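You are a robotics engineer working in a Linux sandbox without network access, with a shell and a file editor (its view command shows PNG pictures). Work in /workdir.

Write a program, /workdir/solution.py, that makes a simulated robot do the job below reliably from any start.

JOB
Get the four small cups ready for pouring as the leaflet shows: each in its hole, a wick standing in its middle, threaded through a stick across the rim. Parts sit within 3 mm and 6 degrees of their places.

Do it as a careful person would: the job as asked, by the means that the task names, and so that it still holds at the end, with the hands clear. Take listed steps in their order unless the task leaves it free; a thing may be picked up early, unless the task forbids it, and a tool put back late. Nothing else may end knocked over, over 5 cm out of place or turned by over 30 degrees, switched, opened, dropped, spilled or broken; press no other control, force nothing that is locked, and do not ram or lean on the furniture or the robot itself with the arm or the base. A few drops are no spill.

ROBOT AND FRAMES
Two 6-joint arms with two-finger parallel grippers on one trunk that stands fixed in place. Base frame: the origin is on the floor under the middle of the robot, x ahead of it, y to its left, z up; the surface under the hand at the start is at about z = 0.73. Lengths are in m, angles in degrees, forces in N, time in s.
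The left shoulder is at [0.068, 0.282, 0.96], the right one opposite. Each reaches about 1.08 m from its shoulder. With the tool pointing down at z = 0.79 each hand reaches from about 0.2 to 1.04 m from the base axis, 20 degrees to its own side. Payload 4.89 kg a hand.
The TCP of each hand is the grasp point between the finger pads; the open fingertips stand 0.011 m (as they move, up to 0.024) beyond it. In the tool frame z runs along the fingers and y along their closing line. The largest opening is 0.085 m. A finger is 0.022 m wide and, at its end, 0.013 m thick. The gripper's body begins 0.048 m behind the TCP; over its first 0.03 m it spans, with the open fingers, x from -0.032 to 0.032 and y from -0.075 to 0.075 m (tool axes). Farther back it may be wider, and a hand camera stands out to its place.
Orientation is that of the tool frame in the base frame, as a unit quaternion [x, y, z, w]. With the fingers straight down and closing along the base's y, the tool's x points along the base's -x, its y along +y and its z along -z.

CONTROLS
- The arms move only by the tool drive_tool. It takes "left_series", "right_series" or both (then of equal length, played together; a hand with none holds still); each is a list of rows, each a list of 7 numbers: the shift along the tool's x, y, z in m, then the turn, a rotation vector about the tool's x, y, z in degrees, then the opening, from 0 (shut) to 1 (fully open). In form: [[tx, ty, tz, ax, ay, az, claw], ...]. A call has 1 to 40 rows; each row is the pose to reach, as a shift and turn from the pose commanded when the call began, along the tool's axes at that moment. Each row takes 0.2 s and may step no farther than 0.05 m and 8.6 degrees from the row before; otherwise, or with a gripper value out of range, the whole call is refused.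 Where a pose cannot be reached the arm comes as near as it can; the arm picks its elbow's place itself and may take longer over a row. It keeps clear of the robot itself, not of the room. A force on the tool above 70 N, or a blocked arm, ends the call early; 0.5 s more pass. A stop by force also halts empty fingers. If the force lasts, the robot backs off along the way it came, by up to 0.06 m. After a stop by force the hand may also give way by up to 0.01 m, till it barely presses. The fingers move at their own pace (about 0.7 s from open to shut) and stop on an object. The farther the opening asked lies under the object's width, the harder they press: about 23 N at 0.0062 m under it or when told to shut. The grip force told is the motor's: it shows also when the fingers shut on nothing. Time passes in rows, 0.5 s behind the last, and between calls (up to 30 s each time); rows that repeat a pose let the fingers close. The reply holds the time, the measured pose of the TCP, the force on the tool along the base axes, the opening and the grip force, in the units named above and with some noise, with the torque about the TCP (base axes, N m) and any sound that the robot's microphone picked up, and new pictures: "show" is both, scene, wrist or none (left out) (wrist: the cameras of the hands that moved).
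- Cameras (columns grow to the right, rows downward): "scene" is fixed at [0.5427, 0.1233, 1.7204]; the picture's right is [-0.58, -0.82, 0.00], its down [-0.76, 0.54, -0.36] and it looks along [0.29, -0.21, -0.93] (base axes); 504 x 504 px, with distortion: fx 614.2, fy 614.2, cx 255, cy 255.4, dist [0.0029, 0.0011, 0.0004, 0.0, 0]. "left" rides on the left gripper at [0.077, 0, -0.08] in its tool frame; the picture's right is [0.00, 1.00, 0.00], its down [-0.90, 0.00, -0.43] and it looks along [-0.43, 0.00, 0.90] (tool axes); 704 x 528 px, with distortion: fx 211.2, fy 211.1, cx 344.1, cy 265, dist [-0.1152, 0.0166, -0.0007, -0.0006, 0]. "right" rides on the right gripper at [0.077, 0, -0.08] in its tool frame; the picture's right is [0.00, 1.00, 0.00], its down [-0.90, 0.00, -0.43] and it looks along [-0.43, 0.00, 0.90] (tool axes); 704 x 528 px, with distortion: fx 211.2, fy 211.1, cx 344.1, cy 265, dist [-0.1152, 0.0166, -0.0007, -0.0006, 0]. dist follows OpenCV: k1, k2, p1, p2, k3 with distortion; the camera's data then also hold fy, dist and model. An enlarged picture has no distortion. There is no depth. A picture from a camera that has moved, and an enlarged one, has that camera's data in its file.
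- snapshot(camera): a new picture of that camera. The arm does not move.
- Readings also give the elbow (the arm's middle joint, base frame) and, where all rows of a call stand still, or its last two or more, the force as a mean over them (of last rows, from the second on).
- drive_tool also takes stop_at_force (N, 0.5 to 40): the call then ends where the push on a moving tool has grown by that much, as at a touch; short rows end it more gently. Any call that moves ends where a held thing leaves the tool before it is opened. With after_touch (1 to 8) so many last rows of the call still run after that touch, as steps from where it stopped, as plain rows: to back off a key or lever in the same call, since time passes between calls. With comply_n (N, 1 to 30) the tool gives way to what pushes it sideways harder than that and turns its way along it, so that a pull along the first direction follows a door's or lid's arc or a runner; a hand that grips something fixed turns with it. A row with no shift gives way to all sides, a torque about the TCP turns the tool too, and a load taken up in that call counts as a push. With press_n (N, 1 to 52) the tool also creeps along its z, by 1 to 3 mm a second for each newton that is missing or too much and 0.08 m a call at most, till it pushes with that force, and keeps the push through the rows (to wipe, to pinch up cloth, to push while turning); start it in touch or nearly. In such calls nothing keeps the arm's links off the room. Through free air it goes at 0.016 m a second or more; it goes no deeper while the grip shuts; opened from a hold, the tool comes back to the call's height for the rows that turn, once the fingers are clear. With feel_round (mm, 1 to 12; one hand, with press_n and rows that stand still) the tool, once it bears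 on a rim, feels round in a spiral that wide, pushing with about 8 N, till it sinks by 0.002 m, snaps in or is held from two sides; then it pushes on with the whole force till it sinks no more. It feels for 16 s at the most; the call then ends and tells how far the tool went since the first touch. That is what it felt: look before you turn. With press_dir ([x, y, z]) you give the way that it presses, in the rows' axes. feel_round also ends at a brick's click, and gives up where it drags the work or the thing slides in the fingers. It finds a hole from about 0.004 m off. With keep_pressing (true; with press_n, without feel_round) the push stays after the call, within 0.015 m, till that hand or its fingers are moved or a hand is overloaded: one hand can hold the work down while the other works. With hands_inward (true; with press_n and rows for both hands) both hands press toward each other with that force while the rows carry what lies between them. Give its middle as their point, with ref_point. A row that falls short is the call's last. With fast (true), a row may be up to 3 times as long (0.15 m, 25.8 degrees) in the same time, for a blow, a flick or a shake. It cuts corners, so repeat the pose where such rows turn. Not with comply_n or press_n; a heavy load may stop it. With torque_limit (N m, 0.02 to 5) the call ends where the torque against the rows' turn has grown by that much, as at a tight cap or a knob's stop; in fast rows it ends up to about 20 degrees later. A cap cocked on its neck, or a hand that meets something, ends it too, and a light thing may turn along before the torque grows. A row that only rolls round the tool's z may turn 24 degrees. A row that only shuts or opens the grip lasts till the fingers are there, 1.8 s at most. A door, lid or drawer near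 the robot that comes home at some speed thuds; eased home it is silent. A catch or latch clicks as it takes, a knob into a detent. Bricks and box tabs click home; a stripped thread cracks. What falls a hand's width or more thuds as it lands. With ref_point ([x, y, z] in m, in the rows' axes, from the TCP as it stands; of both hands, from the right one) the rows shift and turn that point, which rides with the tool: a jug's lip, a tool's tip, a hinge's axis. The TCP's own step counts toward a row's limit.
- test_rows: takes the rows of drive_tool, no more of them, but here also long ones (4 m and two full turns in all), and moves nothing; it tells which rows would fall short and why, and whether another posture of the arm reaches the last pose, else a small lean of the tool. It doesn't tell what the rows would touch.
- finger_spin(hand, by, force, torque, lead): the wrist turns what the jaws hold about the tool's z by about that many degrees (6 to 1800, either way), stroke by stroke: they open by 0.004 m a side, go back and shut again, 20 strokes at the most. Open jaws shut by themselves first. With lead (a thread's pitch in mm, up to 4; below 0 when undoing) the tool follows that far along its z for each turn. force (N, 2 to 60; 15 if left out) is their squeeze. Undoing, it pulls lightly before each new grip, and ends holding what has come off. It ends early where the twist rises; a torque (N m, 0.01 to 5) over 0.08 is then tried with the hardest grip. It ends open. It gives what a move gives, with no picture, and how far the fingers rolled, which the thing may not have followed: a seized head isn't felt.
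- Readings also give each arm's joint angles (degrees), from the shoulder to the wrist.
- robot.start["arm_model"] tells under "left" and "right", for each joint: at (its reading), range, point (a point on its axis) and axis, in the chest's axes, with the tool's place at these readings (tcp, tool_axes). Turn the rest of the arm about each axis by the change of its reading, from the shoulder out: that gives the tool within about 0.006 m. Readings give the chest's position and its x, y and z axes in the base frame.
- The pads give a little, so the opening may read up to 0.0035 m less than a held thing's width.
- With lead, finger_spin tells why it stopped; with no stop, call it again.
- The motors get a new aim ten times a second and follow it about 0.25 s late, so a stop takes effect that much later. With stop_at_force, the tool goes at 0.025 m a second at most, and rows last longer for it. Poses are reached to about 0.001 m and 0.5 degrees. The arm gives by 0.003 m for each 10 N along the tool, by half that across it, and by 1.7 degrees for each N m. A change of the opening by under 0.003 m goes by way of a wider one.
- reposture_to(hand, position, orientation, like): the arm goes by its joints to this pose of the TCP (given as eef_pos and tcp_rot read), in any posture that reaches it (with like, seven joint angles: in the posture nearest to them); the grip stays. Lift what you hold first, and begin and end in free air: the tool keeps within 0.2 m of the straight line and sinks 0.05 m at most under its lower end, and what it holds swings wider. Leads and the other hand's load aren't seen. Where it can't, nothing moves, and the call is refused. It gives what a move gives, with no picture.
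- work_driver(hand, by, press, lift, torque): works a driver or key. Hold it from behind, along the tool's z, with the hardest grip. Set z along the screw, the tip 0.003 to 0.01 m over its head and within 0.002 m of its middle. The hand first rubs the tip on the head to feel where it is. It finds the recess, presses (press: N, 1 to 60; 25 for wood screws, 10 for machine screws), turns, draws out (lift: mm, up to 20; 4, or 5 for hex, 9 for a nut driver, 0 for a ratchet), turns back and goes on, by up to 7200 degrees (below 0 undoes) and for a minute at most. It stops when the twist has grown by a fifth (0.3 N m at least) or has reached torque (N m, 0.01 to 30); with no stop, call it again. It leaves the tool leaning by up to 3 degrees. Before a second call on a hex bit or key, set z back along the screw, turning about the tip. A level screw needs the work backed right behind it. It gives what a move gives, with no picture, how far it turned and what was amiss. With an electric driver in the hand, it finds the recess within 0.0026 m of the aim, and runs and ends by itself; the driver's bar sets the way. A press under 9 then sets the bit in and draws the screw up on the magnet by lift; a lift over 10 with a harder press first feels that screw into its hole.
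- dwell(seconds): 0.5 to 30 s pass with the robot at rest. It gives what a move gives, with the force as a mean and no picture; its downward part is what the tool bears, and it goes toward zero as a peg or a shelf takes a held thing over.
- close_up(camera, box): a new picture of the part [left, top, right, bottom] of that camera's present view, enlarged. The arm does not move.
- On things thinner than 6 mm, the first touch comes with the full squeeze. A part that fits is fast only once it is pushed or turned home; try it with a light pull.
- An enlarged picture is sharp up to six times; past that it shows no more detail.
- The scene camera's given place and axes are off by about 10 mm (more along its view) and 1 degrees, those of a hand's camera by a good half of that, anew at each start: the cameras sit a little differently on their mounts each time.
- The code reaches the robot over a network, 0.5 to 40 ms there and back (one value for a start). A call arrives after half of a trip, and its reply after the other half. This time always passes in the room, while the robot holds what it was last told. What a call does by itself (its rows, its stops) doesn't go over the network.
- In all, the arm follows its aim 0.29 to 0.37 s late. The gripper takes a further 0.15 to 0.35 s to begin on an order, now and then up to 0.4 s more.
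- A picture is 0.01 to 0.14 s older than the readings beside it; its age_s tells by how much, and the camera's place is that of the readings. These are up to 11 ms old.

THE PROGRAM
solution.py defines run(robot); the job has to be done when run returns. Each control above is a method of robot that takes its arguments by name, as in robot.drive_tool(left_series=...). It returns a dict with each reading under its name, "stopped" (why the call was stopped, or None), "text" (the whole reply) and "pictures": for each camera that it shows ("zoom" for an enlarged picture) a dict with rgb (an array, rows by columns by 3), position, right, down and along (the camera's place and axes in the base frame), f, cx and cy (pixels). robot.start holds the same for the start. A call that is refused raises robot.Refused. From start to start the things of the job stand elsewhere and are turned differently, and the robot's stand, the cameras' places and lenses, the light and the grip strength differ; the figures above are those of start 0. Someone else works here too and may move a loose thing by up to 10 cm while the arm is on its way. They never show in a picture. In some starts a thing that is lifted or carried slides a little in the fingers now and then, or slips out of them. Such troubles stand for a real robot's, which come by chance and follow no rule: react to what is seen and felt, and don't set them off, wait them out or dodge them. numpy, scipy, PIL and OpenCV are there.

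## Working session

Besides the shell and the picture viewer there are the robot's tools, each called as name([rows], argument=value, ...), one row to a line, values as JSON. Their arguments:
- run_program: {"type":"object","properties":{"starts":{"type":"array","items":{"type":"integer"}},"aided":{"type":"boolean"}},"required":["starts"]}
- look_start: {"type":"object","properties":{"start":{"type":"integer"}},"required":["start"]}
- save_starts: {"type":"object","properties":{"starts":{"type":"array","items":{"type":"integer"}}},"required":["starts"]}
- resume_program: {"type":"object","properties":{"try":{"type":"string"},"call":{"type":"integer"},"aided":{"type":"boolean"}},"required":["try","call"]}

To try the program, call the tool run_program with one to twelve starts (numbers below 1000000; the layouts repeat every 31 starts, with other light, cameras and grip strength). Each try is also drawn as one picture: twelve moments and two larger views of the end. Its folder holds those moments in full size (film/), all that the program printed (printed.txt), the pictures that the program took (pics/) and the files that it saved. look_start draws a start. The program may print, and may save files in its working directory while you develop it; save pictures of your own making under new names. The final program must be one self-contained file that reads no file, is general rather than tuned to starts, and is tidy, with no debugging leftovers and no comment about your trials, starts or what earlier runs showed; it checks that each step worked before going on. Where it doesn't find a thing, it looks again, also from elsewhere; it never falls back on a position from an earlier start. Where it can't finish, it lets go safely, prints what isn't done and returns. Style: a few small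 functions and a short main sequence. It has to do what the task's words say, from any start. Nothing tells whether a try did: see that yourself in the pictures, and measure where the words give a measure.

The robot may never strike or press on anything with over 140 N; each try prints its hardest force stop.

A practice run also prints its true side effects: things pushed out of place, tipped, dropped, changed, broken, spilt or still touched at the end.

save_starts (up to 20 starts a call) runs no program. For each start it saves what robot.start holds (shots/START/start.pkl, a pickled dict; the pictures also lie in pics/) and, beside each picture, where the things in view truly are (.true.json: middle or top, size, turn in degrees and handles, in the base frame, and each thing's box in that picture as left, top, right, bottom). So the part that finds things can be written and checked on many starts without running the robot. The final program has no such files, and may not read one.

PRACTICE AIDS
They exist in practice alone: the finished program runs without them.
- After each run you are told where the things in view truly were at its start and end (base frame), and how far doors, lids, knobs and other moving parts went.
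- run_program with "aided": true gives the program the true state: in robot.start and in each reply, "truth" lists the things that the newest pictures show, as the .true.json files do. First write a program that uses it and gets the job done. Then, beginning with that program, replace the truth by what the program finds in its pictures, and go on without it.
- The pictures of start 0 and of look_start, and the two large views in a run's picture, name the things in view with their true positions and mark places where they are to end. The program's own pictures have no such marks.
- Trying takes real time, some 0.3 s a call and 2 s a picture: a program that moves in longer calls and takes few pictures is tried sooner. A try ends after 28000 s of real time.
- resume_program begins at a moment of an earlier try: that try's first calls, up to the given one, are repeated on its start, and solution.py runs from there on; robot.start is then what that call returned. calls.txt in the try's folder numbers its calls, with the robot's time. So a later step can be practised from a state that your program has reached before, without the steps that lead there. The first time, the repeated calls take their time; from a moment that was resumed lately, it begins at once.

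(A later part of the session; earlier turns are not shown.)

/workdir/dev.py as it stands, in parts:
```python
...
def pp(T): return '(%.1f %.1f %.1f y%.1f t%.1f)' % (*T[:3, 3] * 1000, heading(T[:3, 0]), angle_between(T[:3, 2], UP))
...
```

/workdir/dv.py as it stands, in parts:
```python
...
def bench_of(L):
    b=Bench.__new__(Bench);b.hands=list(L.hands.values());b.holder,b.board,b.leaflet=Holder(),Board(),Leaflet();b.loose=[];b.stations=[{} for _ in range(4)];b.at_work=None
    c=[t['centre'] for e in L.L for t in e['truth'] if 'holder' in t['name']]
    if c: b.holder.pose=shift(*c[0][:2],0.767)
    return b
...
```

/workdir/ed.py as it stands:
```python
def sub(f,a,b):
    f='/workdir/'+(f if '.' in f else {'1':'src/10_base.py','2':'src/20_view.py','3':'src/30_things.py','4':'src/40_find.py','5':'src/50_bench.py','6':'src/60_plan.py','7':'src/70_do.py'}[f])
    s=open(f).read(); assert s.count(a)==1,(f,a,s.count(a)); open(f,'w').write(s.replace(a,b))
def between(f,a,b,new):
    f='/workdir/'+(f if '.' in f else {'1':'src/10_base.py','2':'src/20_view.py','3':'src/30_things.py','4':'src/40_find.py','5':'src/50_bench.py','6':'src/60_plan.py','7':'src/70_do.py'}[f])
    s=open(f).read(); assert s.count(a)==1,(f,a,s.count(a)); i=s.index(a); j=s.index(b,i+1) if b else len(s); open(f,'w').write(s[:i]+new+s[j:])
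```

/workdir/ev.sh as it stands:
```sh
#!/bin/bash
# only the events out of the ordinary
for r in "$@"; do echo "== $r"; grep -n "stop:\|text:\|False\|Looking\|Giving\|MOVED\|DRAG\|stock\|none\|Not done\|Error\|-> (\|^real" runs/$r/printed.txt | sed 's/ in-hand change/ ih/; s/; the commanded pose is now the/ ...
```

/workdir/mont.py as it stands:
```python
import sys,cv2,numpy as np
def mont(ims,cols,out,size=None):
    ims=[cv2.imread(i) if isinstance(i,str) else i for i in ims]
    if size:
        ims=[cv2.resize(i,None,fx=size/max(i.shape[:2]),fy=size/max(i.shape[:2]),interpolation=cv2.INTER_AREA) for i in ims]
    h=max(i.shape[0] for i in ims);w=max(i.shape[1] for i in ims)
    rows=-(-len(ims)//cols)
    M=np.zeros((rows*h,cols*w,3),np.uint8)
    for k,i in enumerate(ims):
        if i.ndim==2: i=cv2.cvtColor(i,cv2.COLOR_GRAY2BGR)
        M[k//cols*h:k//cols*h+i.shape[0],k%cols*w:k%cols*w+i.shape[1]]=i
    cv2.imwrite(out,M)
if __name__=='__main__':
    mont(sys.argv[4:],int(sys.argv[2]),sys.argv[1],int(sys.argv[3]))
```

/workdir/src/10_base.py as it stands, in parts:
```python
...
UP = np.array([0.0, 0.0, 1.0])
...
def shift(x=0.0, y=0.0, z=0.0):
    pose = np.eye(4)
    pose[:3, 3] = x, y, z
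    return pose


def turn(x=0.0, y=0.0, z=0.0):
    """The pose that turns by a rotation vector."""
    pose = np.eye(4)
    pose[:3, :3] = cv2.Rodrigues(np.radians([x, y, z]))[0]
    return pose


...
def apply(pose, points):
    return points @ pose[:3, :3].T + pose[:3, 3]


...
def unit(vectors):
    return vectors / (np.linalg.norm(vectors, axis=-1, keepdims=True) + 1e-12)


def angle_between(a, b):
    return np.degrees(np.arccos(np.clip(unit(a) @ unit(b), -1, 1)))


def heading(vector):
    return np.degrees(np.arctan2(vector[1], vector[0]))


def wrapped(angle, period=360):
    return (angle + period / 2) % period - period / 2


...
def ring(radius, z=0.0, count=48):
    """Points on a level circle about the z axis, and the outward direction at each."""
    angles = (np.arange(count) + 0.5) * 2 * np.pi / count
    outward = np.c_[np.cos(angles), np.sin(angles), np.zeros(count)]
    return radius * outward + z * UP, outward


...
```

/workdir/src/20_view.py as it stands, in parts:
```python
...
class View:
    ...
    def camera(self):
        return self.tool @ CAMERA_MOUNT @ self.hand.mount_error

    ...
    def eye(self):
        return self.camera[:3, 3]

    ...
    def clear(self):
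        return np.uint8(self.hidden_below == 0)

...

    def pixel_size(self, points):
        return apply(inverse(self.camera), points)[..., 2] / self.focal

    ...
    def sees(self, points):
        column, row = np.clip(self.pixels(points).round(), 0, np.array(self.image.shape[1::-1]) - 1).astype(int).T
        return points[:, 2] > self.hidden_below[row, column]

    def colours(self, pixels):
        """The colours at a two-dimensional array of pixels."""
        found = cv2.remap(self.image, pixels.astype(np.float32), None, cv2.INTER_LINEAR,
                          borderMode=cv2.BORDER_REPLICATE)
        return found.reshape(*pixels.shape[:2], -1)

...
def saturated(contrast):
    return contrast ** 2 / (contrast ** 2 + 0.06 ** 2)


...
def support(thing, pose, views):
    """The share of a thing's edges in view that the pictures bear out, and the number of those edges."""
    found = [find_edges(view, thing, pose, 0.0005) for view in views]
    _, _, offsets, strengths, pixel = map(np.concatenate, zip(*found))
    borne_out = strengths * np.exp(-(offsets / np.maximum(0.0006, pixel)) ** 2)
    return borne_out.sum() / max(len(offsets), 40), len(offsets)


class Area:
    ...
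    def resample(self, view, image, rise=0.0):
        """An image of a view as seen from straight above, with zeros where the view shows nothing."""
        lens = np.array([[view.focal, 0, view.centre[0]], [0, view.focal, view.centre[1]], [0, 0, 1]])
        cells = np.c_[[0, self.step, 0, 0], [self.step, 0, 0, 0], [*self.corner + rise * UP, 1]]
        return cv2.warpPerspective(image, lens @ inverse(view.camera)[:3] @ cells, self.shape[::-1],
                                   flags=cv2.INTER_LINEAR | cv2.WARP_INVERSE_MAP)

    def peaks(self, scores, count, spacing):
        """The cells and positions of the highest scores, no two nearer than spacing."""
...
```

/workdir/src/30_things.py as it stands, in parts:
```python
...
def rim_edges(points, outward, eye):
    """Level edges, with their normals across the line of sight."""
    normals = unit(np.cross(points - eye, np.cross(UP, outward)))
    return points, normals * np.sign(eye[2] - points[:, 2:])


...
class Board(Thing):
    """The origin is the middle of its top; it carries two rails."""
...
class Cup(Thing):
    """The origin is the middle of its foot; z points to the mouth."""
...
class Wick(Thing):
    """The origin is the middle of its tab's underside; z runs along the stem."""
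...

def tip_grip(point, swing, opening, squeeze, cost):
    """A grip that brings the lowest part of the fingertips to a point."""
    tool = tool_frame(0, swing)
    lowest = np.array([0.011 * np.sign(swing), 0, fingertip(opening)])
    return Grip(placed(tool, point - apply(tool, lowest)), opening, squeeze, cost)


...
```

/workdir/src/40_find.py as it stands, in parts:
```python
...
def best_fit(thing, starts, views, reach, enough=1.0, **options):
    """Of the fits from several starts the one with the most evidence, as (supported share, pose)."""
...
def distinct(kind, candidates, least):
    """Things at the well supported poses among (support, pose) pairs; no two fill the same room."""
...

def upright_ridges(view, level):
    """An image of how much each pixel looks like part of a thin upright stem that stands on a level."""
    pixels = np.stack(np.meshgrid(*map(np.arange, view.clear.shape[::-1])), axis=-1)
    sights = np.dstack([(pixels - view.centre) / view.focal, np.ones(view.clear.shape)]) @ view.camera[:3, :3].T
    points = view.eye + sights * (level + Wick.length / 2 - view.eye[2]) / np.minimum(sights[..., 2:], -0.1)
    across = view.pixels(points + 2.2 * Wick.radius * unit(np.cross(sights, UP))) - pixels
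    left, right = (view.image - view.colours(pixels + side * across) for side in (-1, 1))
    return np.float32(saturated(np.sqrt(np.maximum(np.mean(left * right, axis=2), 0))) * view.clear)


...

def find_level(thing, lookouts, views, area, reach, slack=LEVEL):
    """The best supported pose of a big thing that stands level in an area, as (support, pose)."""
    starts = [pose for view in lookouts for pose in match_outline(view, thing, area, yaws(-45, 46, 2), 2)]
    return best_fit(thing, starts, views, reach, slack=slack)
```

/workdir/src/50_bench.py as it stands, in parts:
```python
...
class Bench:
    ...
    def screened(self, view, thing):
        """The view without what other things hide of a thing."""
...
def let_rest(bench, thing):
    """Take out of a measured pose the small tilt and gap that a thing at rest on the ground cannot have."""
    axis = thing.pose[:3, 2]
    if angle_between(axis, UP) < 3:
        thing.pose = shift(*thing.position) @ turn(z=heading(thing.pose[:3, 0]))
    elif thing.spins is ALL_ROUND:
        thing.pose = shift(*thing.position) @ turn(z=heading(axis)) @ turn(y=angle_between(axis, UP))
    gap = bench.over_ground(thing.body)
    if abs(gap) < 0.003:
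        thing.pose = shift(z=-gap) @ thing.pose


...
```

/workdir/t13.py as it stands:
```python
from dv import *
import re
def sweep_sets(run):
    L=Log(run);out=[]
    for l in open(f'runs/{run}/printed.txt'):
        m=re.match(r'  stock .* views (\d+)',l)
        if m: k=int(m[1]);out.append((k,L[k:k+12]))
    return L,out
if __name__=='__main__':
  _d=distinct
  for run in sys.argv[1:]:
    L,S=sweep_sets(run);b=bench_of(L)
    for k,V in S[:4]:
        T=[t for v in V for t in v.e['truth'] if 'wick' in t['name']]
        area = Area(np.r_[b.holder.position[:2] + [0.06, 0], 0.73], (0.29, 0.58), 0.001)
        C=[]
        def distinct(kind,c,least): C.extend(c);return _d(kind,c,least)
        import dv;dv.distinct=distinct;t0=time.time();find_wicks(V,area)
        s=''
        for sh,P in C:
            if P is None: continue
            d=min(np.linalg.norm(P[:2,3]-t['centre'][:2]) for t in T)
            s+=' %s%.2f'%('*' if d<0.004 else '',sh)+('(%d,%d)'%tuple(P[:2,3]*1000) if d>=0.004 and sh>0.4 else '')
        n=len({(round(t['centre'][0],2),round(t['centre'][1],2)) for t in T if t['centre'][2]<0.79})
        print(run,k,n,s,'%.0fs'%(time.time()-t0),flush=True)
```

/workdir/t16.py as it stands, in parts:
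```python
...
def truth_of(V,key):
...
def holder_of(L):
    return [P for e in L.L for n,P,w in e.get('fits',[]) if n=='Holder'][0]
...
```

run_program(starts=[7,12], aided=true)

```text
start 7: the program ran to its end; ended at 599 s after 335 calls; force stops 0; side effects: none; picture: runs/015_start7/film.png
truly, at the start (base frame, m): small paper cup middle [0.845, -0.047, 0.77], turned 0.0 degrees; long wick middle [0.72, 0.245, 0.784], turned 0.0 degrees; drilled craft stick middle [0.679, -0.308, 0.74], turned 175.0 degrees; small paper cup middle [0.845, 0.119, 0.77], turned 40.0 degrees; long wick middle [0.763, 0.197, 0.784], turned 0.0 degrees; drilled craft stick middle [0.693, -0.258, 0.74], turned -17.0 degrees; small paper cup middle [0.923, -0.142, 0.761], turned -113.0 degrees; long wick middle [0.806, 0.245, 0.784], turned 0.0 degrees; drilled craft stick middle [0.917, -0.279, 0.732], turned -106.0 degrees; small paper cup middle [0.845, 0.036, 0.77], turned 120.0 degrees; long wick middle [0.849, 0.197, 0.784], turned 0.0 degrees; drilled craft stick middle [0.895, -0.245, 0.739], turned 48.0 degrees; polka dot cup holder middle [0.737, -0.005, 0.753], turned -90.0 degrees; cup board middle [0.785, -0.02, 0.74], turned -90.0 degrees
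truly, at the end (base frame, m): small paper cup middle [0.737, 0.119, 0.778], turned 17.0 degrees; long wick middle [0.794, 0.036, 0.761], turned -25.0 degrees; drilled craft stick middle [0.679, -0.308, 0.74], turned 175.0 degrees; small paper cup middle [0.736, 0.037, 0.778], turned 42.0 degrees; long wick middle [0.623, -0.088, 0.775], turned -21.0 degrees; drilled craft stick middle [0.693, -0.258, 0.74], turned -17.0 degrees; small paper cup middle [0.737, -0.047, 0.778], turned -98.0 degrees; long wick middle [0.737, 0.029, 0.797], turned -2.0 degrees; drilled craft stick middle [0.917, -0.279, 0.732], turned -106.0 degrees; small paper cup middle [0.737, -0.13, 0.778], turned 107.0 degrees; long wick middle [0.758, -0.086, 0.812], turned -11.0 degrees; drilled craft stick middle [0.896, -0.245, 0.739], turned 48.0 degrees
0s c0.4 left wick -> 3 grip [ 0.  0. 90.] open 18 yaw/lean -15 0 -> -45 0 call 205
    see  wick [61] True 0.78 (849.4 197.6 738.9 y0.0 t0.0) err [ 0.4  0.6 -0.1] true y0.0 t0
    picked w2.7 f21.4 vs plan [-0.3 -0.3  0.4]
  stock 0s views 62 call 242
  stock 0s views 74 call 267
  stock 0s views 86 call 292
close [98, 99] {'name': 'long wick', 'centre': [0.794, 0.036, 0.761], 'size': [0.018, 0.018, 0.09], 'yaw': -25.0, 'tilt': 72, 'foot_top_z': [0.735, 0.788]}
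close [100, 101] {'name': 'long wick', 'centre': [0.623, -0.088, 0.775], 'size': [0.018, 0.018, 0.09], 'yaw': -21.0, 'tilt': 0, 'foot_top_z': [0.73, 0.82]}
close [102, 103] {'name': 'long wick', 'centre': [0.737, 0.029, 0.797], 'size': [0.018, 0.018, 0.09], 'yaw': -2.0, 'tilt': 0, 'foot_top_z': [0.752, 0.842]}
close [104, 105] {'name': 'long wick', 'centre': [0.758, -0.086, 0.812], 'size': [0.018, 0.018, 0.09], 'yaw': -11.0, 'tilt': 0, 'foot_top_z': [0.767, 0.857]}
close [106, 107] {'name': 'long wick', 'centre': [0.849, 0.197, 0.784], 'size': [0.018, 0.018, 0.09], 'yaw': 0.0, 'tilt': 0, 'foot_top_z': [0.739, 0.829]}
    see  holder [108, 109] True 0.84 (737.3 -4.5 766.9 y-0.0 t0.0) err [ 0.3  0.5 -0.1] true y-90.0 t0
    see  orange cup [108, 109] True 0.64 (738.0 119.3 747.0 y44.9 t0.0) err [ 1.   0.3 -0. ] true y17.0 t0
  => orange cup 0 True [ 0.7 -0.7] old
    see  holder [110, 111] True 0.79 (737.5 -4.4 766.9 y0.0 t0.0) err [ 0.5  0.5 -0.1] true y-90.0 t0
    see  green cup [110, 111] True 0.70 (736.4 37.6 747.0 y-30.0 t0.0) err [ 0.4  0.6 -0. ] true y42.0 t0
  => green cup 1 True [-1.   0.6] old
    see  holder [112, 113] True 0.77 (737.4 -4.6 766.9 y-0.0 t0.0) err [ 0.4  0.4 -0.1] true y-90.0 t0
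    see  blue cup [112, 113] True 0.70 (737.2 -46.4 747.0 y29.9 t0.0) err [ 0.2  0.6 -0. ] true y-98.0 t0
  => blue cup 2 True [-0.2 -0.3] old
    see  holder [114, 115] True 0.85 (737.4 -4.4 766.9 y0.1 t0.0) err [ 0.3  0.6 -0.1] true y-90.0 t0
    see  yellow cup [114, 115] True 0.73 (737.5 -129.5 747.0 y-44.9 t0.0) err [0.5 0.5 0. ] true y107.0 t0
  => yellow cup 3 True [ 0.  -0.6] old
end call 333
Not done: the wick at the orange cup's hole.
Not done: the stick at the orange cup's hole.
Not done: the wick at the green cup's hole.
Not done: the stick at the green cup's hole.
Not done: the wick at the blue cup's hole.
Not done: the stick at the blue cup's hole.
Not done: the wick at the yellow cup's hole.
Not done: the stick at the yellow cup's hole.
real 749 cpu 56 clock 599 calls 335 pictures 116

start 12: the program ran to its end; ended at 568 s after 327 calls; force stops 0; side effects: none; picture: runs/015_start12/film.png
truly, at the start (base frame, m): small paper cup middle [0.922, -0.01, 0.761], turned -1.0 degrees; long wick middle [0.72, 0.295, 0.784], turned 0.0 degrees; drilled craft stick middle [0.684, -0.299, 0.732], turned 10.0 degrees; small paper cup middle [0.831, 0.189, 0.77], turned 11.0 degrees; long wick middle [0.763, 0.247, 0.784], turned 0.0 degrees; drilled craft stick middle [0.791, -0.292, 0.737], turned -27.0 degrees; small paper cup middle [0.845, -0.079, 0.77], turned 80.0 degrees; long wick middle [0.806, 0.295, 0.784], turned 0.0 degrees; drilled craft stick middle [0.881, -0.193, 0.74], turned -167.0 degrees; small paper cup middle [0.904, 0.072, 0.767], turned -106.0 degrees; long wick middle [0.849, 0.247, 0.784], turned 0.0 degrees; drilled craft stick middle [0.885, -0.3, 0.737], turned -56.0 degrees; polka dot cup holder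 middle [0.737, 0.045, 0.753], turned -90.0 degrees
truly, at the end (base frame, m): small paper cup middle [0.737, 0.169, 0.778], turned -3.0 degrees; long wick middle [0.737, 0.08, 0.797], turned 7.0 degrees; drilled craft stick middle [0.684, -0.299, 0.732], turned 10.0 degrees; small paper cup middle [0.737, 0.086, 0.778], turned 23.0 degrees; long wick middle [0.796, 0.084, 0.761], turned -26.0 degrees; drilled craft stick middle [0.791, -0.292, 0.737], turned -27.0 degrees; small paper cup middle [0.737, 0.003, 0.778], turned 81.0 degrees; long wick middle [0.651, 0.012, 0.735], turned -31.0 degrees; drilled craft stick middle [0.881, -0.193, 0.74], turned -167.0 degrees; small paper cup middle [0.738, -0.08, 0.778], turned -108.0 degrees; long wick middle [0.756, -0.037, 0.812], turned -10.0 degrees; drilled craft stick middle [0.885, -0.3, 0.737], turned -56.0 degrees
5 0.2 1.3]
  plan 0s c0.5 left wick -> 3 grip [ 0.  0. 90.] open 18 yaw/lean -15 0 -> -30 0 call 200
    see  wick [60] True 0.77 (849.0 247.3 739.2 y-0.0 t0.0) err [0.  0.3 0.2] true y0.0 t0
    picked w2.3 f21.5 vs plan [ 0.3 -0.4  0.4]
  stock 0s views 61 call 236
  stock 0s views 73 call 261
  stock 0s views 85 call 286
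close [97, 98] {'name': 'long wick', 'centre': [0.737, 0.08, 0.797], 'size': [0.018, 0.018, 0.09], 'yaw': 7.0, 'tilt': 0, 'foot_top_z': [0.752, 0.842]}
close [99, 100] {'name': 'long wick', 'centre': [0.796, 0.084, 0.761], 'size': [0.018, 0.018, 0.09], 'yaw': -26.0, 'tilt': 72, 'foot_top_z': [0.735, 0.787]}
close [101, 102] {'name': 'long wick', 'centre': [0.651, 0.012, 0.735], 'size': [0.018, 0.018, 0.09], 'yaw': -31.0, 'tilt': 95, 'foot_top_z': [0.72, 0.75]}
close [103, 104] {'name': 'long wick', 'centre': [0.756, -0.037, 0.812], 'size': [0.018, 0.018, 0.09], 'yaw': -10.0, 'tilt': 0, 'foot_top_z': [0.767, 0.857]}
close [105, 106] {'name': 'long wick', 'centre': [0.849, 0.247, 0.784], 'size': [0.018, 0.018, 0.09], 'yaw': 0.0, 'tilt': 0, 'foot_top_z': [0.739, 0.829]}
    see  holder [107, 108] True 0.75 (737.3 45.1 767.2 y-0.0 t0.0) err [0.3 0.1 0.2] true y-90.0 t0
    see  orange cup [107, 108] True 0.65 (737.4 169.5 747.4 y-29.9 t0.0) err [0.4 0.5 0.4] true y-3.0 t0
  => orange cup 0 True [ 0.1 -0.1] old
    see  holder [109, 110] True 0.80 (736.8 45.5 767.2 y-0.0 t0.0) err [-0.2  0.5  0.2] true y-90.0 t0
    see  green cup [109, 110] True 0.66 (736.9 86.3 747.3 y-29.8 t0.0) err [-0.1  0.3  0.3] true y23.0 t0
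  => green cup 1 True [ 0.1 -0.7] old
    see  holder [111, 112] True 0.74 (737.2 45.8 767.2 y-0.0 t0.0) err [0.2 0.8 0.2] true y-90.0 t0
    see  blue cup [111, 112] True 0.68 (737.1 3.7 747.3 y30.0 t0.0) err [0.1 0.7 0.3] true y81.0 t0
  => blue cup 2 True [-0.2 -0.6] old
    see  holder [113, 114] True 0.79 (736.8 45.6 767.2 y0.0 t0.0) err [-0.2  0.6  0.2] true y-90.0 t0
    see  yellow cup [113, 114] True 0.69 (738.2 -79.3 747.3 y-29.8 t0.0) err [0.2 0.7 0.3] true y-108.0 t0
  => yellow cup 3 True [ 1.3 -0.4] old
end call 325
Not done: the wick at the orange cup's hole.
Not done: the stick at the orange cup's hole.
Not done: the wick at the green cup's hole.
Not done: the stick at the green cup's hole.
Not done: the wick at the blue cup's hole.
Not done: the stick at the blue cup's hole.
Not done: the wick at the yellow cup's hole.
Not done: the stick at the yellow cup's hole.
real 736 cpu 56 clock 568 calls 327 pictures 115
```

```bash
cd /workdir && ./ev.sh 015_start7 015_start12; grep "held.*cup\|picked" runs/015_start12/printed.txt | cut -c1-180 | head -14; python3 dv.py 015_start12 4 400 97:105 67 68 70 71
```

```text
== 015_start7
6:  stock 32s views 10 call 45
26:      stop: row 10 (right hand): the held thing left the tool; the commanded pose is now th [845.1 -46.2 800.2] [0.5, 0.0, -0.4]
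38:      stop: row 10 (left hand): the held thing left the tool [845.4 120.3 800.9] [-0.8, -0.4, 2.2]
54:      stop: row 7 (right hand): the held thing left the tool [738.  -46.2 806.4] [0.4, -0.3, 0.2]
62:      stop: row 10 (left hand): the held thing left the tool [844.4  36.4 801.2] [0.2, 1.5, 1.1]
83:  stock 0s views 62 call 242
84:  stock 0s views 74 call 267
85:  stock 0s views 86 call 292
104:Not done: the wick at the orange cup's hole.
105:Not done: the stick at the orange cup's hole.
106:Not done: the wick at the green cup's hole.
107:Not done: the stick at the green cup's hole.
108:Not done: the wick at the blue cup's hole.
109:Not done: the stick at the blue cup's hole.
110:Not done: the wick at the yellow cup's hole.
111:Not done: the stick at the yellow cup's hole.
112:real 749 cpu 56 clock 599 calls 335 pictures 116
== 015_start12
6:  stock 34s views 9 call 44
26:      stop: row 10 (left hand): the held thing left the tool [831.6 188.9 801.7] [1.0, -1.1, -0.8]
60:      stop: row 10 (left hand): the held thing left the tool [915.3  72.3 795.9] [-0.5, 0.3, -0.6]
81:  stock 0s views 61 call 236
82:  stock 0s views 73 call 261
83:  stock 0s views 85 call 286
102:Not done: the wick at the orange cup's hole.
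103:Not done: the stick at the orange cup's hole.
104:Not done: the wick at the green cup's hole.
105:Not done: the stick at the green cup's hole.
106:Not done: the wick at the blue cup's hole.
107:Not done: the stick at the blue cup's hole.
108:Not done: the wick at the yellow cup's hole.
109:Not done: the stick at the yellow cup's hole.
110:real 736 cpu 56 clock 568 calls 327 pictures 115
    picked w54.5 f0.8 vs plan [0.6 0.2 0.6]
    see held green cup [32] True 0.67 (830.4 189.7 856.4 y-45.0 t0.2) err [ 0.4  0.7 -0.6] true y9.0 t0 in-hand change [-0.2  0.6 -0.3] [ 0.1 -0.2 -0. ] w54.5
    see held green cup [33] True 0.72 (738.0 86.6 777.2 y-29.8 t0.3) err [-0.1  0.6  0.2] true y23.0 t0 in-hand change [ 0.1 -0.  -0.1] [ 0.   0.  -0.3] w54.5
    picked w55.2 f1.1 vs plan [ 0.3 -0.2  1.1]
    see held orange cup [39] True 0.68 (921.8 -10.4 859.4 y-29.0 t1.0) err [-0.7  0.8  1.4] true y-1.0 t0 in-hand change [-0.4  0.4 -1. ] [-0.4 -0.9 -0.8] w55.2
    see held orange cup [40] True 0.73 (738.1 168.9 776.1 y-30.0 t0.9) err [0.6 0.8 0.1] true y-2.0 t1 in-hand change [-0.1 -0.1  1.5] [0.1 0.8 0. ] w55.2
    picked w54.0 f1.3 vs plan [-0.2 -0.  -0.4]
    see held blue cup [46] True 0.68 (846.2 -78.6 859.2 y30.1 t0.5) err [-0.8  0.7  1.2] true y81.0 t1 in-hand change [ 0.1  0.5 -1.2] [ 0.2 -0.3 -0.1] w54.0
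    see held blue cup [47] True 0.69 (736.1 3.9 778.3 y30.7 t0.2) err [-1.  -0.2  2.3] true y81.0 t0 in-hand change [ 0.3  0.  -0.7] [ 0.  -0.1 -0.5] w54.0
    picked w54.4 f0.7 vs plan [0.4 0.2 0. ]
    see held yellow cup [53] True 0.75 (903.7 92.3 868.8 y-31.1 t19.2) err [-1.2  0.9  2.1] true y-106.0 t21 in-hand change [-0.   0.  -2.2] [ 0.4 -1.5 -0.2] w54.4
    see held yellow cup [54] True 0.77 (737.0 -79.2 775.9 y-29.4 t0.7) err [-1.6  0.6  0.9] true y-107.0 t2 in-hand change [-0.   0.1  0.7] [-0.1  0.6 -0.4] w54.4
    picked w2.3 f21.3 vs plan [ 0.5 -0.2  0.1]
    picked w2.2 f20.9 vs plan [0.5 0.2 0.4]
```

View /workdir/v/a.png

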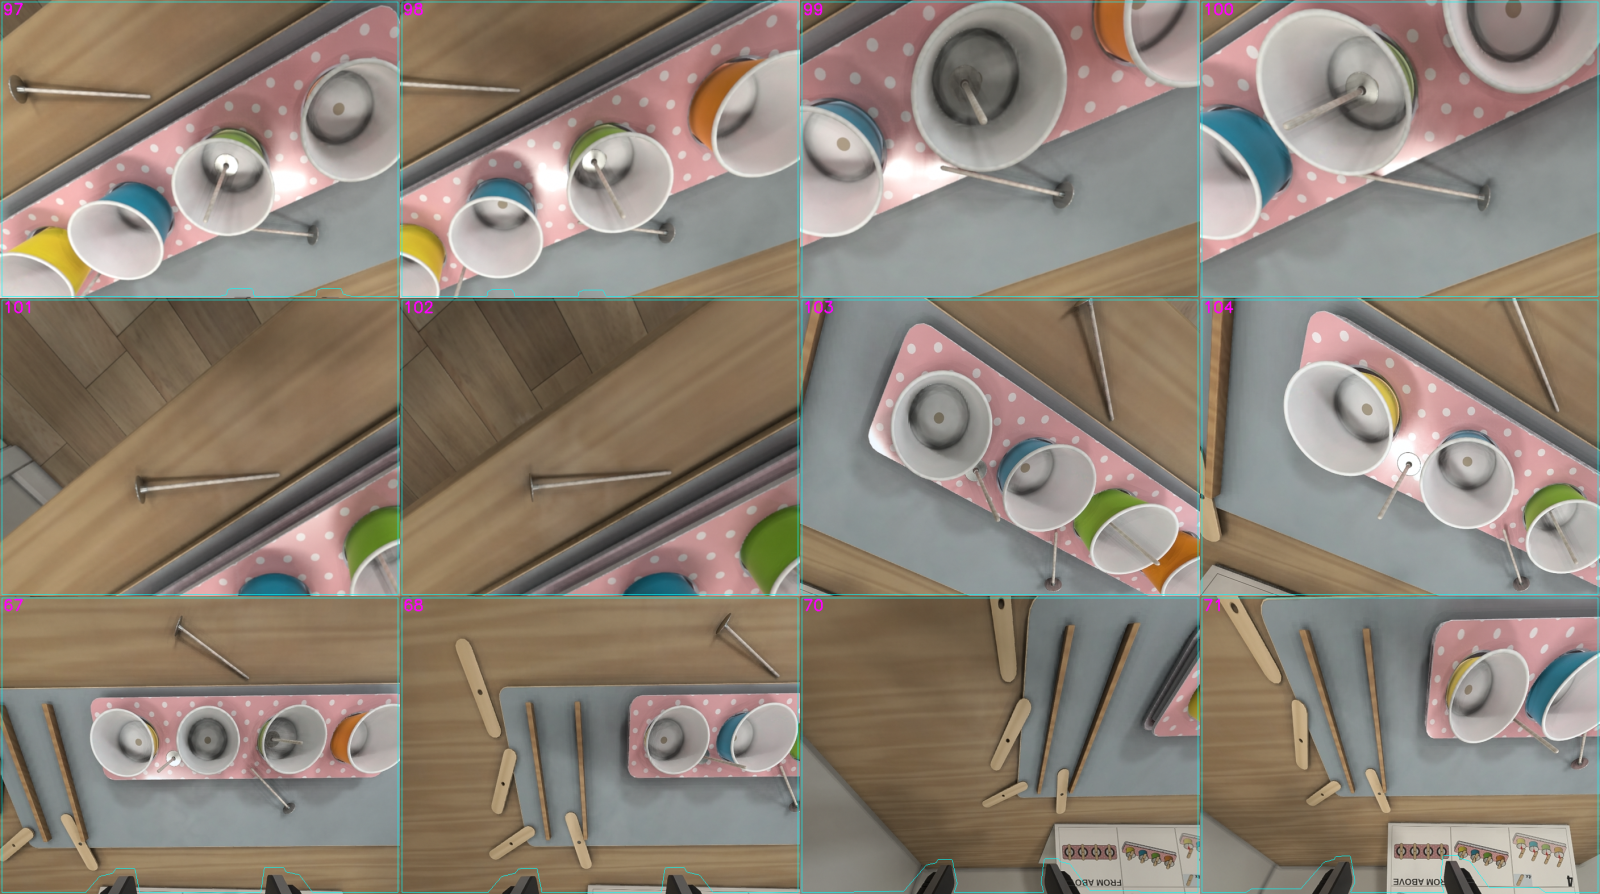

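```bash
cd /workdir && cat > e4.py <<'EOF'
from ed import *
sub('2','''    def pixel_size(self, points):''','''    def points_at(self, pixels, z):
        """The points on a level plane that are seen at some pixels."""
        sights = np.insert((pixels - self.centre) / self.focal, 2, 1, axis=-1) @ self.camera[:3, :3].T
        return self.eye + sights * (z - self.eye[2]) / np.minimum(sights[..., 2:], -0.1)

    def pixel_size(self, points):''')
sub('2','''        return points[:, 2] > self.hidden_below[row, column]''','''        return points[..., 2] > self.hidden_below[row, column].T''')
between('4','def upright_ridges(','def find_level','''def stem_likeness(view, points, direction):
    """How much a two-dimensional array of points looks like parts of thin stems that run in a direction."""
    across = 2.2 * Wick.radius * unit(np.cross(points - view.eye, direction))
    left, middle, right = (view.colours(view.pixels(points + side * across)) for side in (-1, 0, 1))
    return saturated(np.sqrt(np.maximum(np.mean((middle - left) * (middle - right), axis=2), 0))) * view.sees(points)


def find_wicks(views, area):
    """The wicks that stand on the table or the board."""
    wick, rises, shown = Wick(), np.linspace(0.015, Wick.length - 0.003, 16), 0
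    for view in views:
        pixels = np.dstack(np.meshgrid(*map(np.arange, view.clear.shape[::-1])))
        image = np.float32(stem_likeness(view, view.points_at(pixels, area.centre[2] + wick.length / 2), UP))
        shown += np.sqrt(np.mean([area.resample(view, image, rise) for rise in rises], axis=0))
    looks = sum(area.resample(view, np.float32(view.clear), wick.length / 2) for view in views)
    candidates = [best_fit(wick, [shift(*position + rise * UP) for rise in (Board.height, 0)], views, 0.001, 0.55,
                           slack=(0.01, 0.01, 0.001, 0.03, 0.03, 0.03))
                  for _, position in area.peaks(shown / (looks + 1), 28, 0.012)]
    return distinct(Wick, candidates, 0.45)


def thin_lines(view, z, count=14):
    """The straight lines in a view that look most like stems, each as two points on a level plane."""
    grey = np.uint8(np.clip(150 * view.image.mean(axis=2), 0, 255))
    lines = view.points_at(cv2.createLineSegmentDetector().detect(grey)[0].reshape(-1, 2, 2), z)
    across = Wick.radius * unit(np.cross(lines - view.eye, np.diff(lines, axis=1)))
    lines = np.r_[lines + across, lines - across]
    spans = np.diff(lines, axis=1)
    likeness = stem_likeness(view, np.linspace(lines[:, 0], lines[:, 1], 16, axis=1), spans).mean(axis=1)
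    lengths = np.linalg.norm(spans[:, 0], axis=1)
    return lines[np.argsort(-likeness ** 2 * np.minimum(lengths, 0.04) * (lengths < 0.13))[:count]]


def guess_fallen_wicks(views, table, count=16):
    """Likely poses of wicks in any attitude, from thin lines that two views share; two poses for each line."""
    lines, stems = [thin_lines(view, table + 0.03) for view in views], []
    for (view, own), (other, others) in itertools.combinations(zip(views, lines), 2):
        normals, sights = np.cross(others[:, 0] - other.eye, others[:, 1] - other.eye), own - view.eye
        with np.errstate(all="ignore"):
            depths = normals @ (other.eye - view.eye) / (sights @ normals.T)
        stems.append((view.eye + sights[:, None] * depths.transpose(0, 2, 1)[..., None]).reshape(-1, 2, 3))
    stems = np.concatenate(stems)
    stems = stems[np.all(np.abs(stems[..., 2] - table - 0.06) < 0.07, axis=1)]
    ways = unit(np.diff(stems, axis=1))
    points = stems.mean(axis=1, keepdims=True) + ways * np.arange(-0.1, 0.1, 0.002)[:, None]
    likeness = sum(stem_likeness(view, points, ways) for view in views) / (sum(view.sees(points) for view in views) + 1)
    scores = cv2.filter2D(likeness, -1, np.repeat([[-1.5, 0, 1, 0, -1.5]], [8, 4, 41, 4, 8], axis=1))
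    guesses = []
    for best in np.argsort(-scores.max(axis=1)):
        middle = points[best, scores[best].argmax()]
        if len(guesses) < count and all(np.linalg.norm(middle - other) > 0.008 for other, _ in guesses):
            guesses.append((middle, ways[best, 0]))
    return [[shift(*middle) @ pointing(sign * way) @ shift(z=-Wick.length / 2) for sign in (1, -1)]
            for middle, way in guesses]


''')
sub('1','''def wrapped(''','''def pointing(axis):
    """A turn that takes z onto an axis and keeps y level."""
    return turn(z=heading(axis)) @ turn(y=angle_between(axis, UP))


def wrapped(''')
sub('5','shift(*thing.position) @ turn(z=heading(axis)) @ turn(y=angle_between(axis, UP))','shift(*thing.position) @ pointing(axis)')
sub('3','''def tip_grip(''','''class Tab(Wick):
    """The foot of a wick alone."""

    def edges(self, eye):
        return rim_edges(*ring(self.tab_radius, 0.0005, 32), eye)


def tip_grip(''')
EOF
python3 e4.py; cat > t18.py <<'EOF'
from t16 import *
for run in sys.argv[1:]:
    run,*ks=run.split(':');L,S=sweep_sets(run);b=bench_of(L);b.holder.pose=holder_of(L)
    for k,V in S:
        if ks and str(k) not in ks: continue
        T=truth_of(V,'wick');t0=time.time();b.loose=[]
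        for t in truth_of(V,'paper cup'):
            if t['tilt']<5: b.loose.append(Cup('blue',shift(*t['centre'])@shift(z=-0.031)))
        G=guess_fallen_wicks(V,0.73);print(run,k,'%.0fs'%(time.time()-t0),[(t['centre'],t['tilt']) for t in T])
        for n,g in enumerate(G):
            w=Wick(g[0]);VS=[b.screened(v,w) for v in V]
            sh,P=best_fit(w,g,VS,0.003,0.65);c=apply(P,0.045*UP)
            d=min(np.linalg.norm(c-t['centre']) for t in T)
            if d<0.02 or sh>0.35: print('   ',n,'%.2f'%sh,'tab %.2f'%support(Tab(),P,VS)[0],pp(P),'*** %.1f'%(d*1000) if d<0.02 else '')
        print('%.0fs'%(time.time()-t0),flush=True)
EOF
(python3 t18.py 015_start7:62:74:86 > o1.txt 2>&1 & python3 t18.py 015_start12:61:73:85 > o2.txt 2>&1; wait); cat o1.txt o2.txt
```

```text
015_start7 62 3s [([0.794, 0.036, 0.761], 72), ([0.623, -0.088, 0.775], 0), ([0.737, 0.029, 0.797], 0), ([0.758, -0.086, 0.812], 0)]
    0 0.67 tab 0.23 769.5 10.0 774.1 yaw -132.91 tilt 108.5 *** 7.1
    1 0.49 tab 0.24 743.5 -262.9 741.9 yaw -16.39 tilt 90.1 
    2 0.61 tab 0.24 1004.5 27.7 788.5 yaw 82.51 tilt 100.5 
    3 0.40 tab 0.22 677.3 -242.2 742.0 yaw -177.22 tilt 90.0 
    4 0.50 tab 0.28 898.9 -324.8 725.2 yaw 77.24 tilt 83.4 
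    5 0.52 tab 0.30 679.5 284.2 742.1 yaw -87.14 tilt 81.6 
    6 0.57 tab 0.31 1008.3 34.2 791.5 yaw 75.01 tilt 95.8 
    7 0.65 tab 0.47 737.2 29.7 751.7 yaw 104.32 tilt 0.2 *** 0.9
    8 0.67 tab 0.31 999.3 -47.4 779.2 yaw 86.50 tilt 79.2 
    9 0.55 tab 0.25 995.6 29.3 797.6 yaw 83.94 tilt 100.6 
    10 0.66 tab 0.34 1006.8 33.2 792.0 yaw 83.70 tilt 100.8 
    11 0.44 tab 0.14 689.4 103.1 791.5 yaw -81.48 tilt 139.7 
    12 0.66 tab 0.29 993.3 -73.6 772.3 yaw 85.66 tilt 80.1 
    13 0.58 tab 0.20 991.6 150.7 769.6 yaw 87.39 tilt 101.6 
    14 0.64 tab 0.40 999.4 175.5 778.4 yaw 81.23 tilt 100.7 
    15 0.37 tab 0.06 691.0 192.8 802.2 yaw -85.23 tilt 110.5 
10s
015_start7 74 2s [([0.794, 0.036, 0.761], 72), ([0.623, -0.088, 0.775], 0), ([0.737, 0.029, 0.797], 0), ([0.758, -0.086, 0.812], 0)]
    0 0.69 tab 0.73 622.7 -88.0 729.3 yaw 86.47 tilt 0.2 *** 0.7
    1 0.38 tab 0.26 680.1 -242.7 728.7 yaw -90.33 tilt 94.2 
    2 0.43 tab 0.26 677.8 -241.9 739.0 yaw -92.21 tilt 90.2 
    3 0.44 tab 0.23 696.5 152.0 732.3 yaw -94.57 tilt 81.5 
    5 0.59 tab 0.00 474.8 -235.8 751.1 yaw -179.98 tilt 90.1 
    6 0.60 tab 0.00 476.0 -346.2 748.6 yaw 0.02 tilt 89.2 
    7 0.36 tab 0.21 678.8 12.4 786.1 yaw 98.81 tilt 121.8 
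    8 0.45 tab 0.17 657.7 0.4 823.4 yaw -90.09 tilt 88.8 
    12 0.47 tab 0.36 630.4 -293.3 732.1 yaw -3.76 tilt 79.7 
    13 0.35 tab 0.18 649.0 4.0 841.9 yaw 106.38 tilt 109.2 
    14 0.60 tab 0.64 757.9 -86.5 767.2 yaw 18.71 tilt 0.6 *** 0.2
8s
015_start7 86 2s [([0.794, 0.036, 0.761], 72), ([0.623, -0.088, 0.775], 0), ([0.737, 0.029, 0.797], 0), ([0.758, -0.086, 0.812], 0)]
    0 0.68 tab 0.18 766.5 7.0 775.1 yaw -132.94 tilt 108.1 *** 2.9
    1 0.47 tab 0.09 652.7 -233.9 740.8 yaw -17.89 tilt 89.1 
    2 0.67 tab 0.36 1006.3 35.4 792.9 yaw 81.61 tilt 101.0 
    3 0.48 tab 0.22 725.3 -322.3 749.8 yaw -4.81 tilt 100.4 
    4 0.63 tab 0.17 993.2 157.2 770.4 yaw 84.40 tilt 100.6 
    5 0.66 tab 0.34 995.5 -65.5 773.1 yaw 82.68 tilt 78.9 
    6 0.63 tab 0.36 976.6 -87.2 740.9 yaw 0.87 tilt 30.2 
    7 0.69 tab 0.42 999.1 -42.8 780.6 yaw 84.44 tilt 79.5 
    8 0.59 tab 0.00 625.1 -292.6 731.1 yaw -4.08 tilt 79.7 
    9 0.66 tab 0.30 995.1 147.2 774.0 yaw 83.87 tilt 101.3 
    10 0.63 tab 0.32 1011.0 39.1 788.7 yaw 85.26 tilt 101.6 
    11 0.64 tab 0.36 1000.4 -72.1 769.4 yaw 79.17 tilt 79.3 
    12 0.66 tab 0.38 999.7 176.3 778.4 yaw 85.83 tilt 100.3 
    13 0.70 tab 0.37 1005.4 12.6 791.2 yaw 83.43 tilt 101.2 
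    14 0.53 tab 0.31 988.6 173.7 782.8 yaw 82.53 tilt 100.4 
    15 0.59 tab 0.39 997.9 -87.1 765.7 yaw 86.77 tilt 75.9 
6s
015_start12 61 2s [([0.737, 0.08, 0.797], 0), ([0.796, 0.084, 0.761], 72), ([0.651, 0.012, 0.735], 95), ([0.756, -0.037, 0.812], 0)]
    0 0.70 tab 0.24 770.5 57.4 773.2 yaw -133.46 tilt 107.9 *** 6.2
    1 0.53 tab 0.22 903.0 -347.4 734.0 yaw 123.70 tilt 84.7 
    2 0.82 tab 0.76 627.8 -26.6 737.8 yaw -119.74 tilt 93.9 *** 0.8
    3 0.59 tab 0.25 742.1 -278.5 741.8 yaw 152.93 tilt 94.8 
    4 0.47 tab 0.23 671.8 47.9 732.3 yaw -107.08 tilt 89.6 *** 4.7
    5 0.69 tab 0.31 1008.4 67.2 790.2 yaw 83.69 tilt 100.5 
    6 0.82 tab 0.76 627.8 -26.6 737.8 yaw -119.76 tilt 94.0 *** 0.8
    7 0.71 tab 0.33 997.3 -6.1 776.2 yaw 80.10 tilt 79.2 
    8 0.50 tab 0.19 751.2 -260.6 745.0 yaw 154.37 tilt 96.9 
    9 0.67 tab 0.33 999.9 1.5 780.6 yaw 82.93 tilt 79.5 
    10 0.41 tab 0.12 759.6 -274.2 718.6 yaw -4.80 tilt 45.6 
    11 0.50 tab 0.22 848.1 -265.2 743.8 yaw 123.76 tilt 96.1 
    12 0.42 tab 0.19 839.9 -304.9 734.7 yaw 153.25 tilt 88.0 
    13 0.40 tab 0.14 638.1 -18.5 725.3 yaw 61.88 tilt 84.5 *** 13.3
    14 0.64 tab 0.32 1005.0 221.1 776.7 yaw 85.92 tilt 100.9 
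    15 0.69 tab 0.33 994.6 -29.2 774.9 yaw 83.02 tilt 79.7 
10s
015_start12 73 1s [([0.737, 0.08, 0.797], 0), ([0.796, 0.084, 0.761], 72), ([0.651, 0.012, 0.735], 95), ([0.756, -0.037, 0.812], 0)]
    0 0.69 tab 0.25 673.5 51.6 731.4 yaw -120.54 tilt 85.6 *** 0.8
    1 0.61 tab 0.32 633.2 -297.5 732.8 yaw -178.14 tilt 90.0 
    2 0.46 tab 0.35 626.2 -26.2 728.3 yaw -120.39 tilt 90.3 *** 7.1
    3 0.89 tab 0.78 628.3 -27.0 738.2 yaw -119.99 tilt 94.4 *** 0.4
    4 0.37 tab 0.22 677.2 -270.4 743.6 yaw -91.48 tilt 101.3 
    5 0.48 tab 0.26 743.1 -279.3 736.4 yaw 155.69 tilt 91.2 
    6 0.64 tab 0.66 756.4 -37.3 767.4 yaw 77.47 tilt 0.5 *** 0.4
    7 0.44 tab 0.23 671.9 -54.6 782.8 yaw 99.97 tilt 73.7 
    8 0.41 tab 0.15 638.6 -3.0 735.9 yaw -121.88 tilt 96.6 
    9 0.50 tab 0.00 473.1 -294.0 755.3 yaw -0.15 tilt 88.7 
    10 0.45 tab 0.29 628.0 -23.5 728.1 yaw -119.66 tilt 90.2 *** 7.7
    11 0.41 tab 0.05 541.1 537.4 799.5 yaw -2.45 tilt 88.6 
    12 0.56 tab 0.37 992.8 -20.0 775.4 yaw 84.74 tilt 79.7 
    13 0.43 tab 0.21 674.1 -266.4 748.3 yaw -91.69 tilt 96.9 
    14 0.46 tab 0.28 677.0 55.4 739.6 yaw 59.63 tilt 91.9 *** 6.4
    15 0.43 tab 0.26 625.7 -29.4 745.2 yaw -119.44 tilt 94.7 *** 7.6
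8s
015_start12 85 1s [([0.737, 0.08, 0.797], 0), ([0.796, 0.084, 0.761], 72), ([0.651, 0.012, 0.735], 95), ([0.756, -0.037, 0.812], 0)]
    0 0.52 tab 0.18 903.2 -347.1 733.1 yaw 123.86 tilt 84.3 
    1 0.54 tab 0.30 742.5 -279.2 741.6 yaw 152.76 tilt 94.8 
    2 0.72 tab 0.15 767.3 54.2 774.5 yaw -133.45 tilt 107.7 *** 1.6
    3 0.57 tab 0.27 631.9 -297.4 733.6 yaw 15.72 tilt 89.9 
    4 0.50 tab 0.30 735.1 -300.2 733.9 yaw -170.14 tilt 89.4 
    5 0.70 tab 0.35 997.5 -5.2 776.4 yaw 79.36 tilt 80.0 
    6 0.50 tab 0.15 832.9 -325.2 733.1 yaw 154.66 tilt 85.2 
    7 0.72 tab 0.35 1008.5 66.2 789.7 yaw 81.67 tilt 101.0 
    8 0.46 tab 0.30 858.4 -276.8 738.7 yaw 179.88 tilt 89.8 
    9 0.44 tab 0.11 693.8 -125.9 755.3 yaw -179.88 tilt 90.4 
    10 0.62 tab 0.28 1000.7 75.1 795.6 yaw 81.36 tilt 101.8 
    11 0.65 tab 0.17 1001.4 200.4 768.9 yaw 81.55 tilt 100.6 
    12 0.63 tab 0.29 682.8 68.3 728.7 yaw -119.91 tilt 83.4 *** 20.0
    13 0.61 tab 0.27 974.7 -41.8 738.5 yaw -2.11 tilt 29.8 
    14 0.73 tab 0.34 1009.3 57.3 790.5 yaw 84.08 tilt 100.7 
    15 0.51 tab 0.27 687.1 70.7 735.9 yaw -116.37 tilt 86.1 
6s
```

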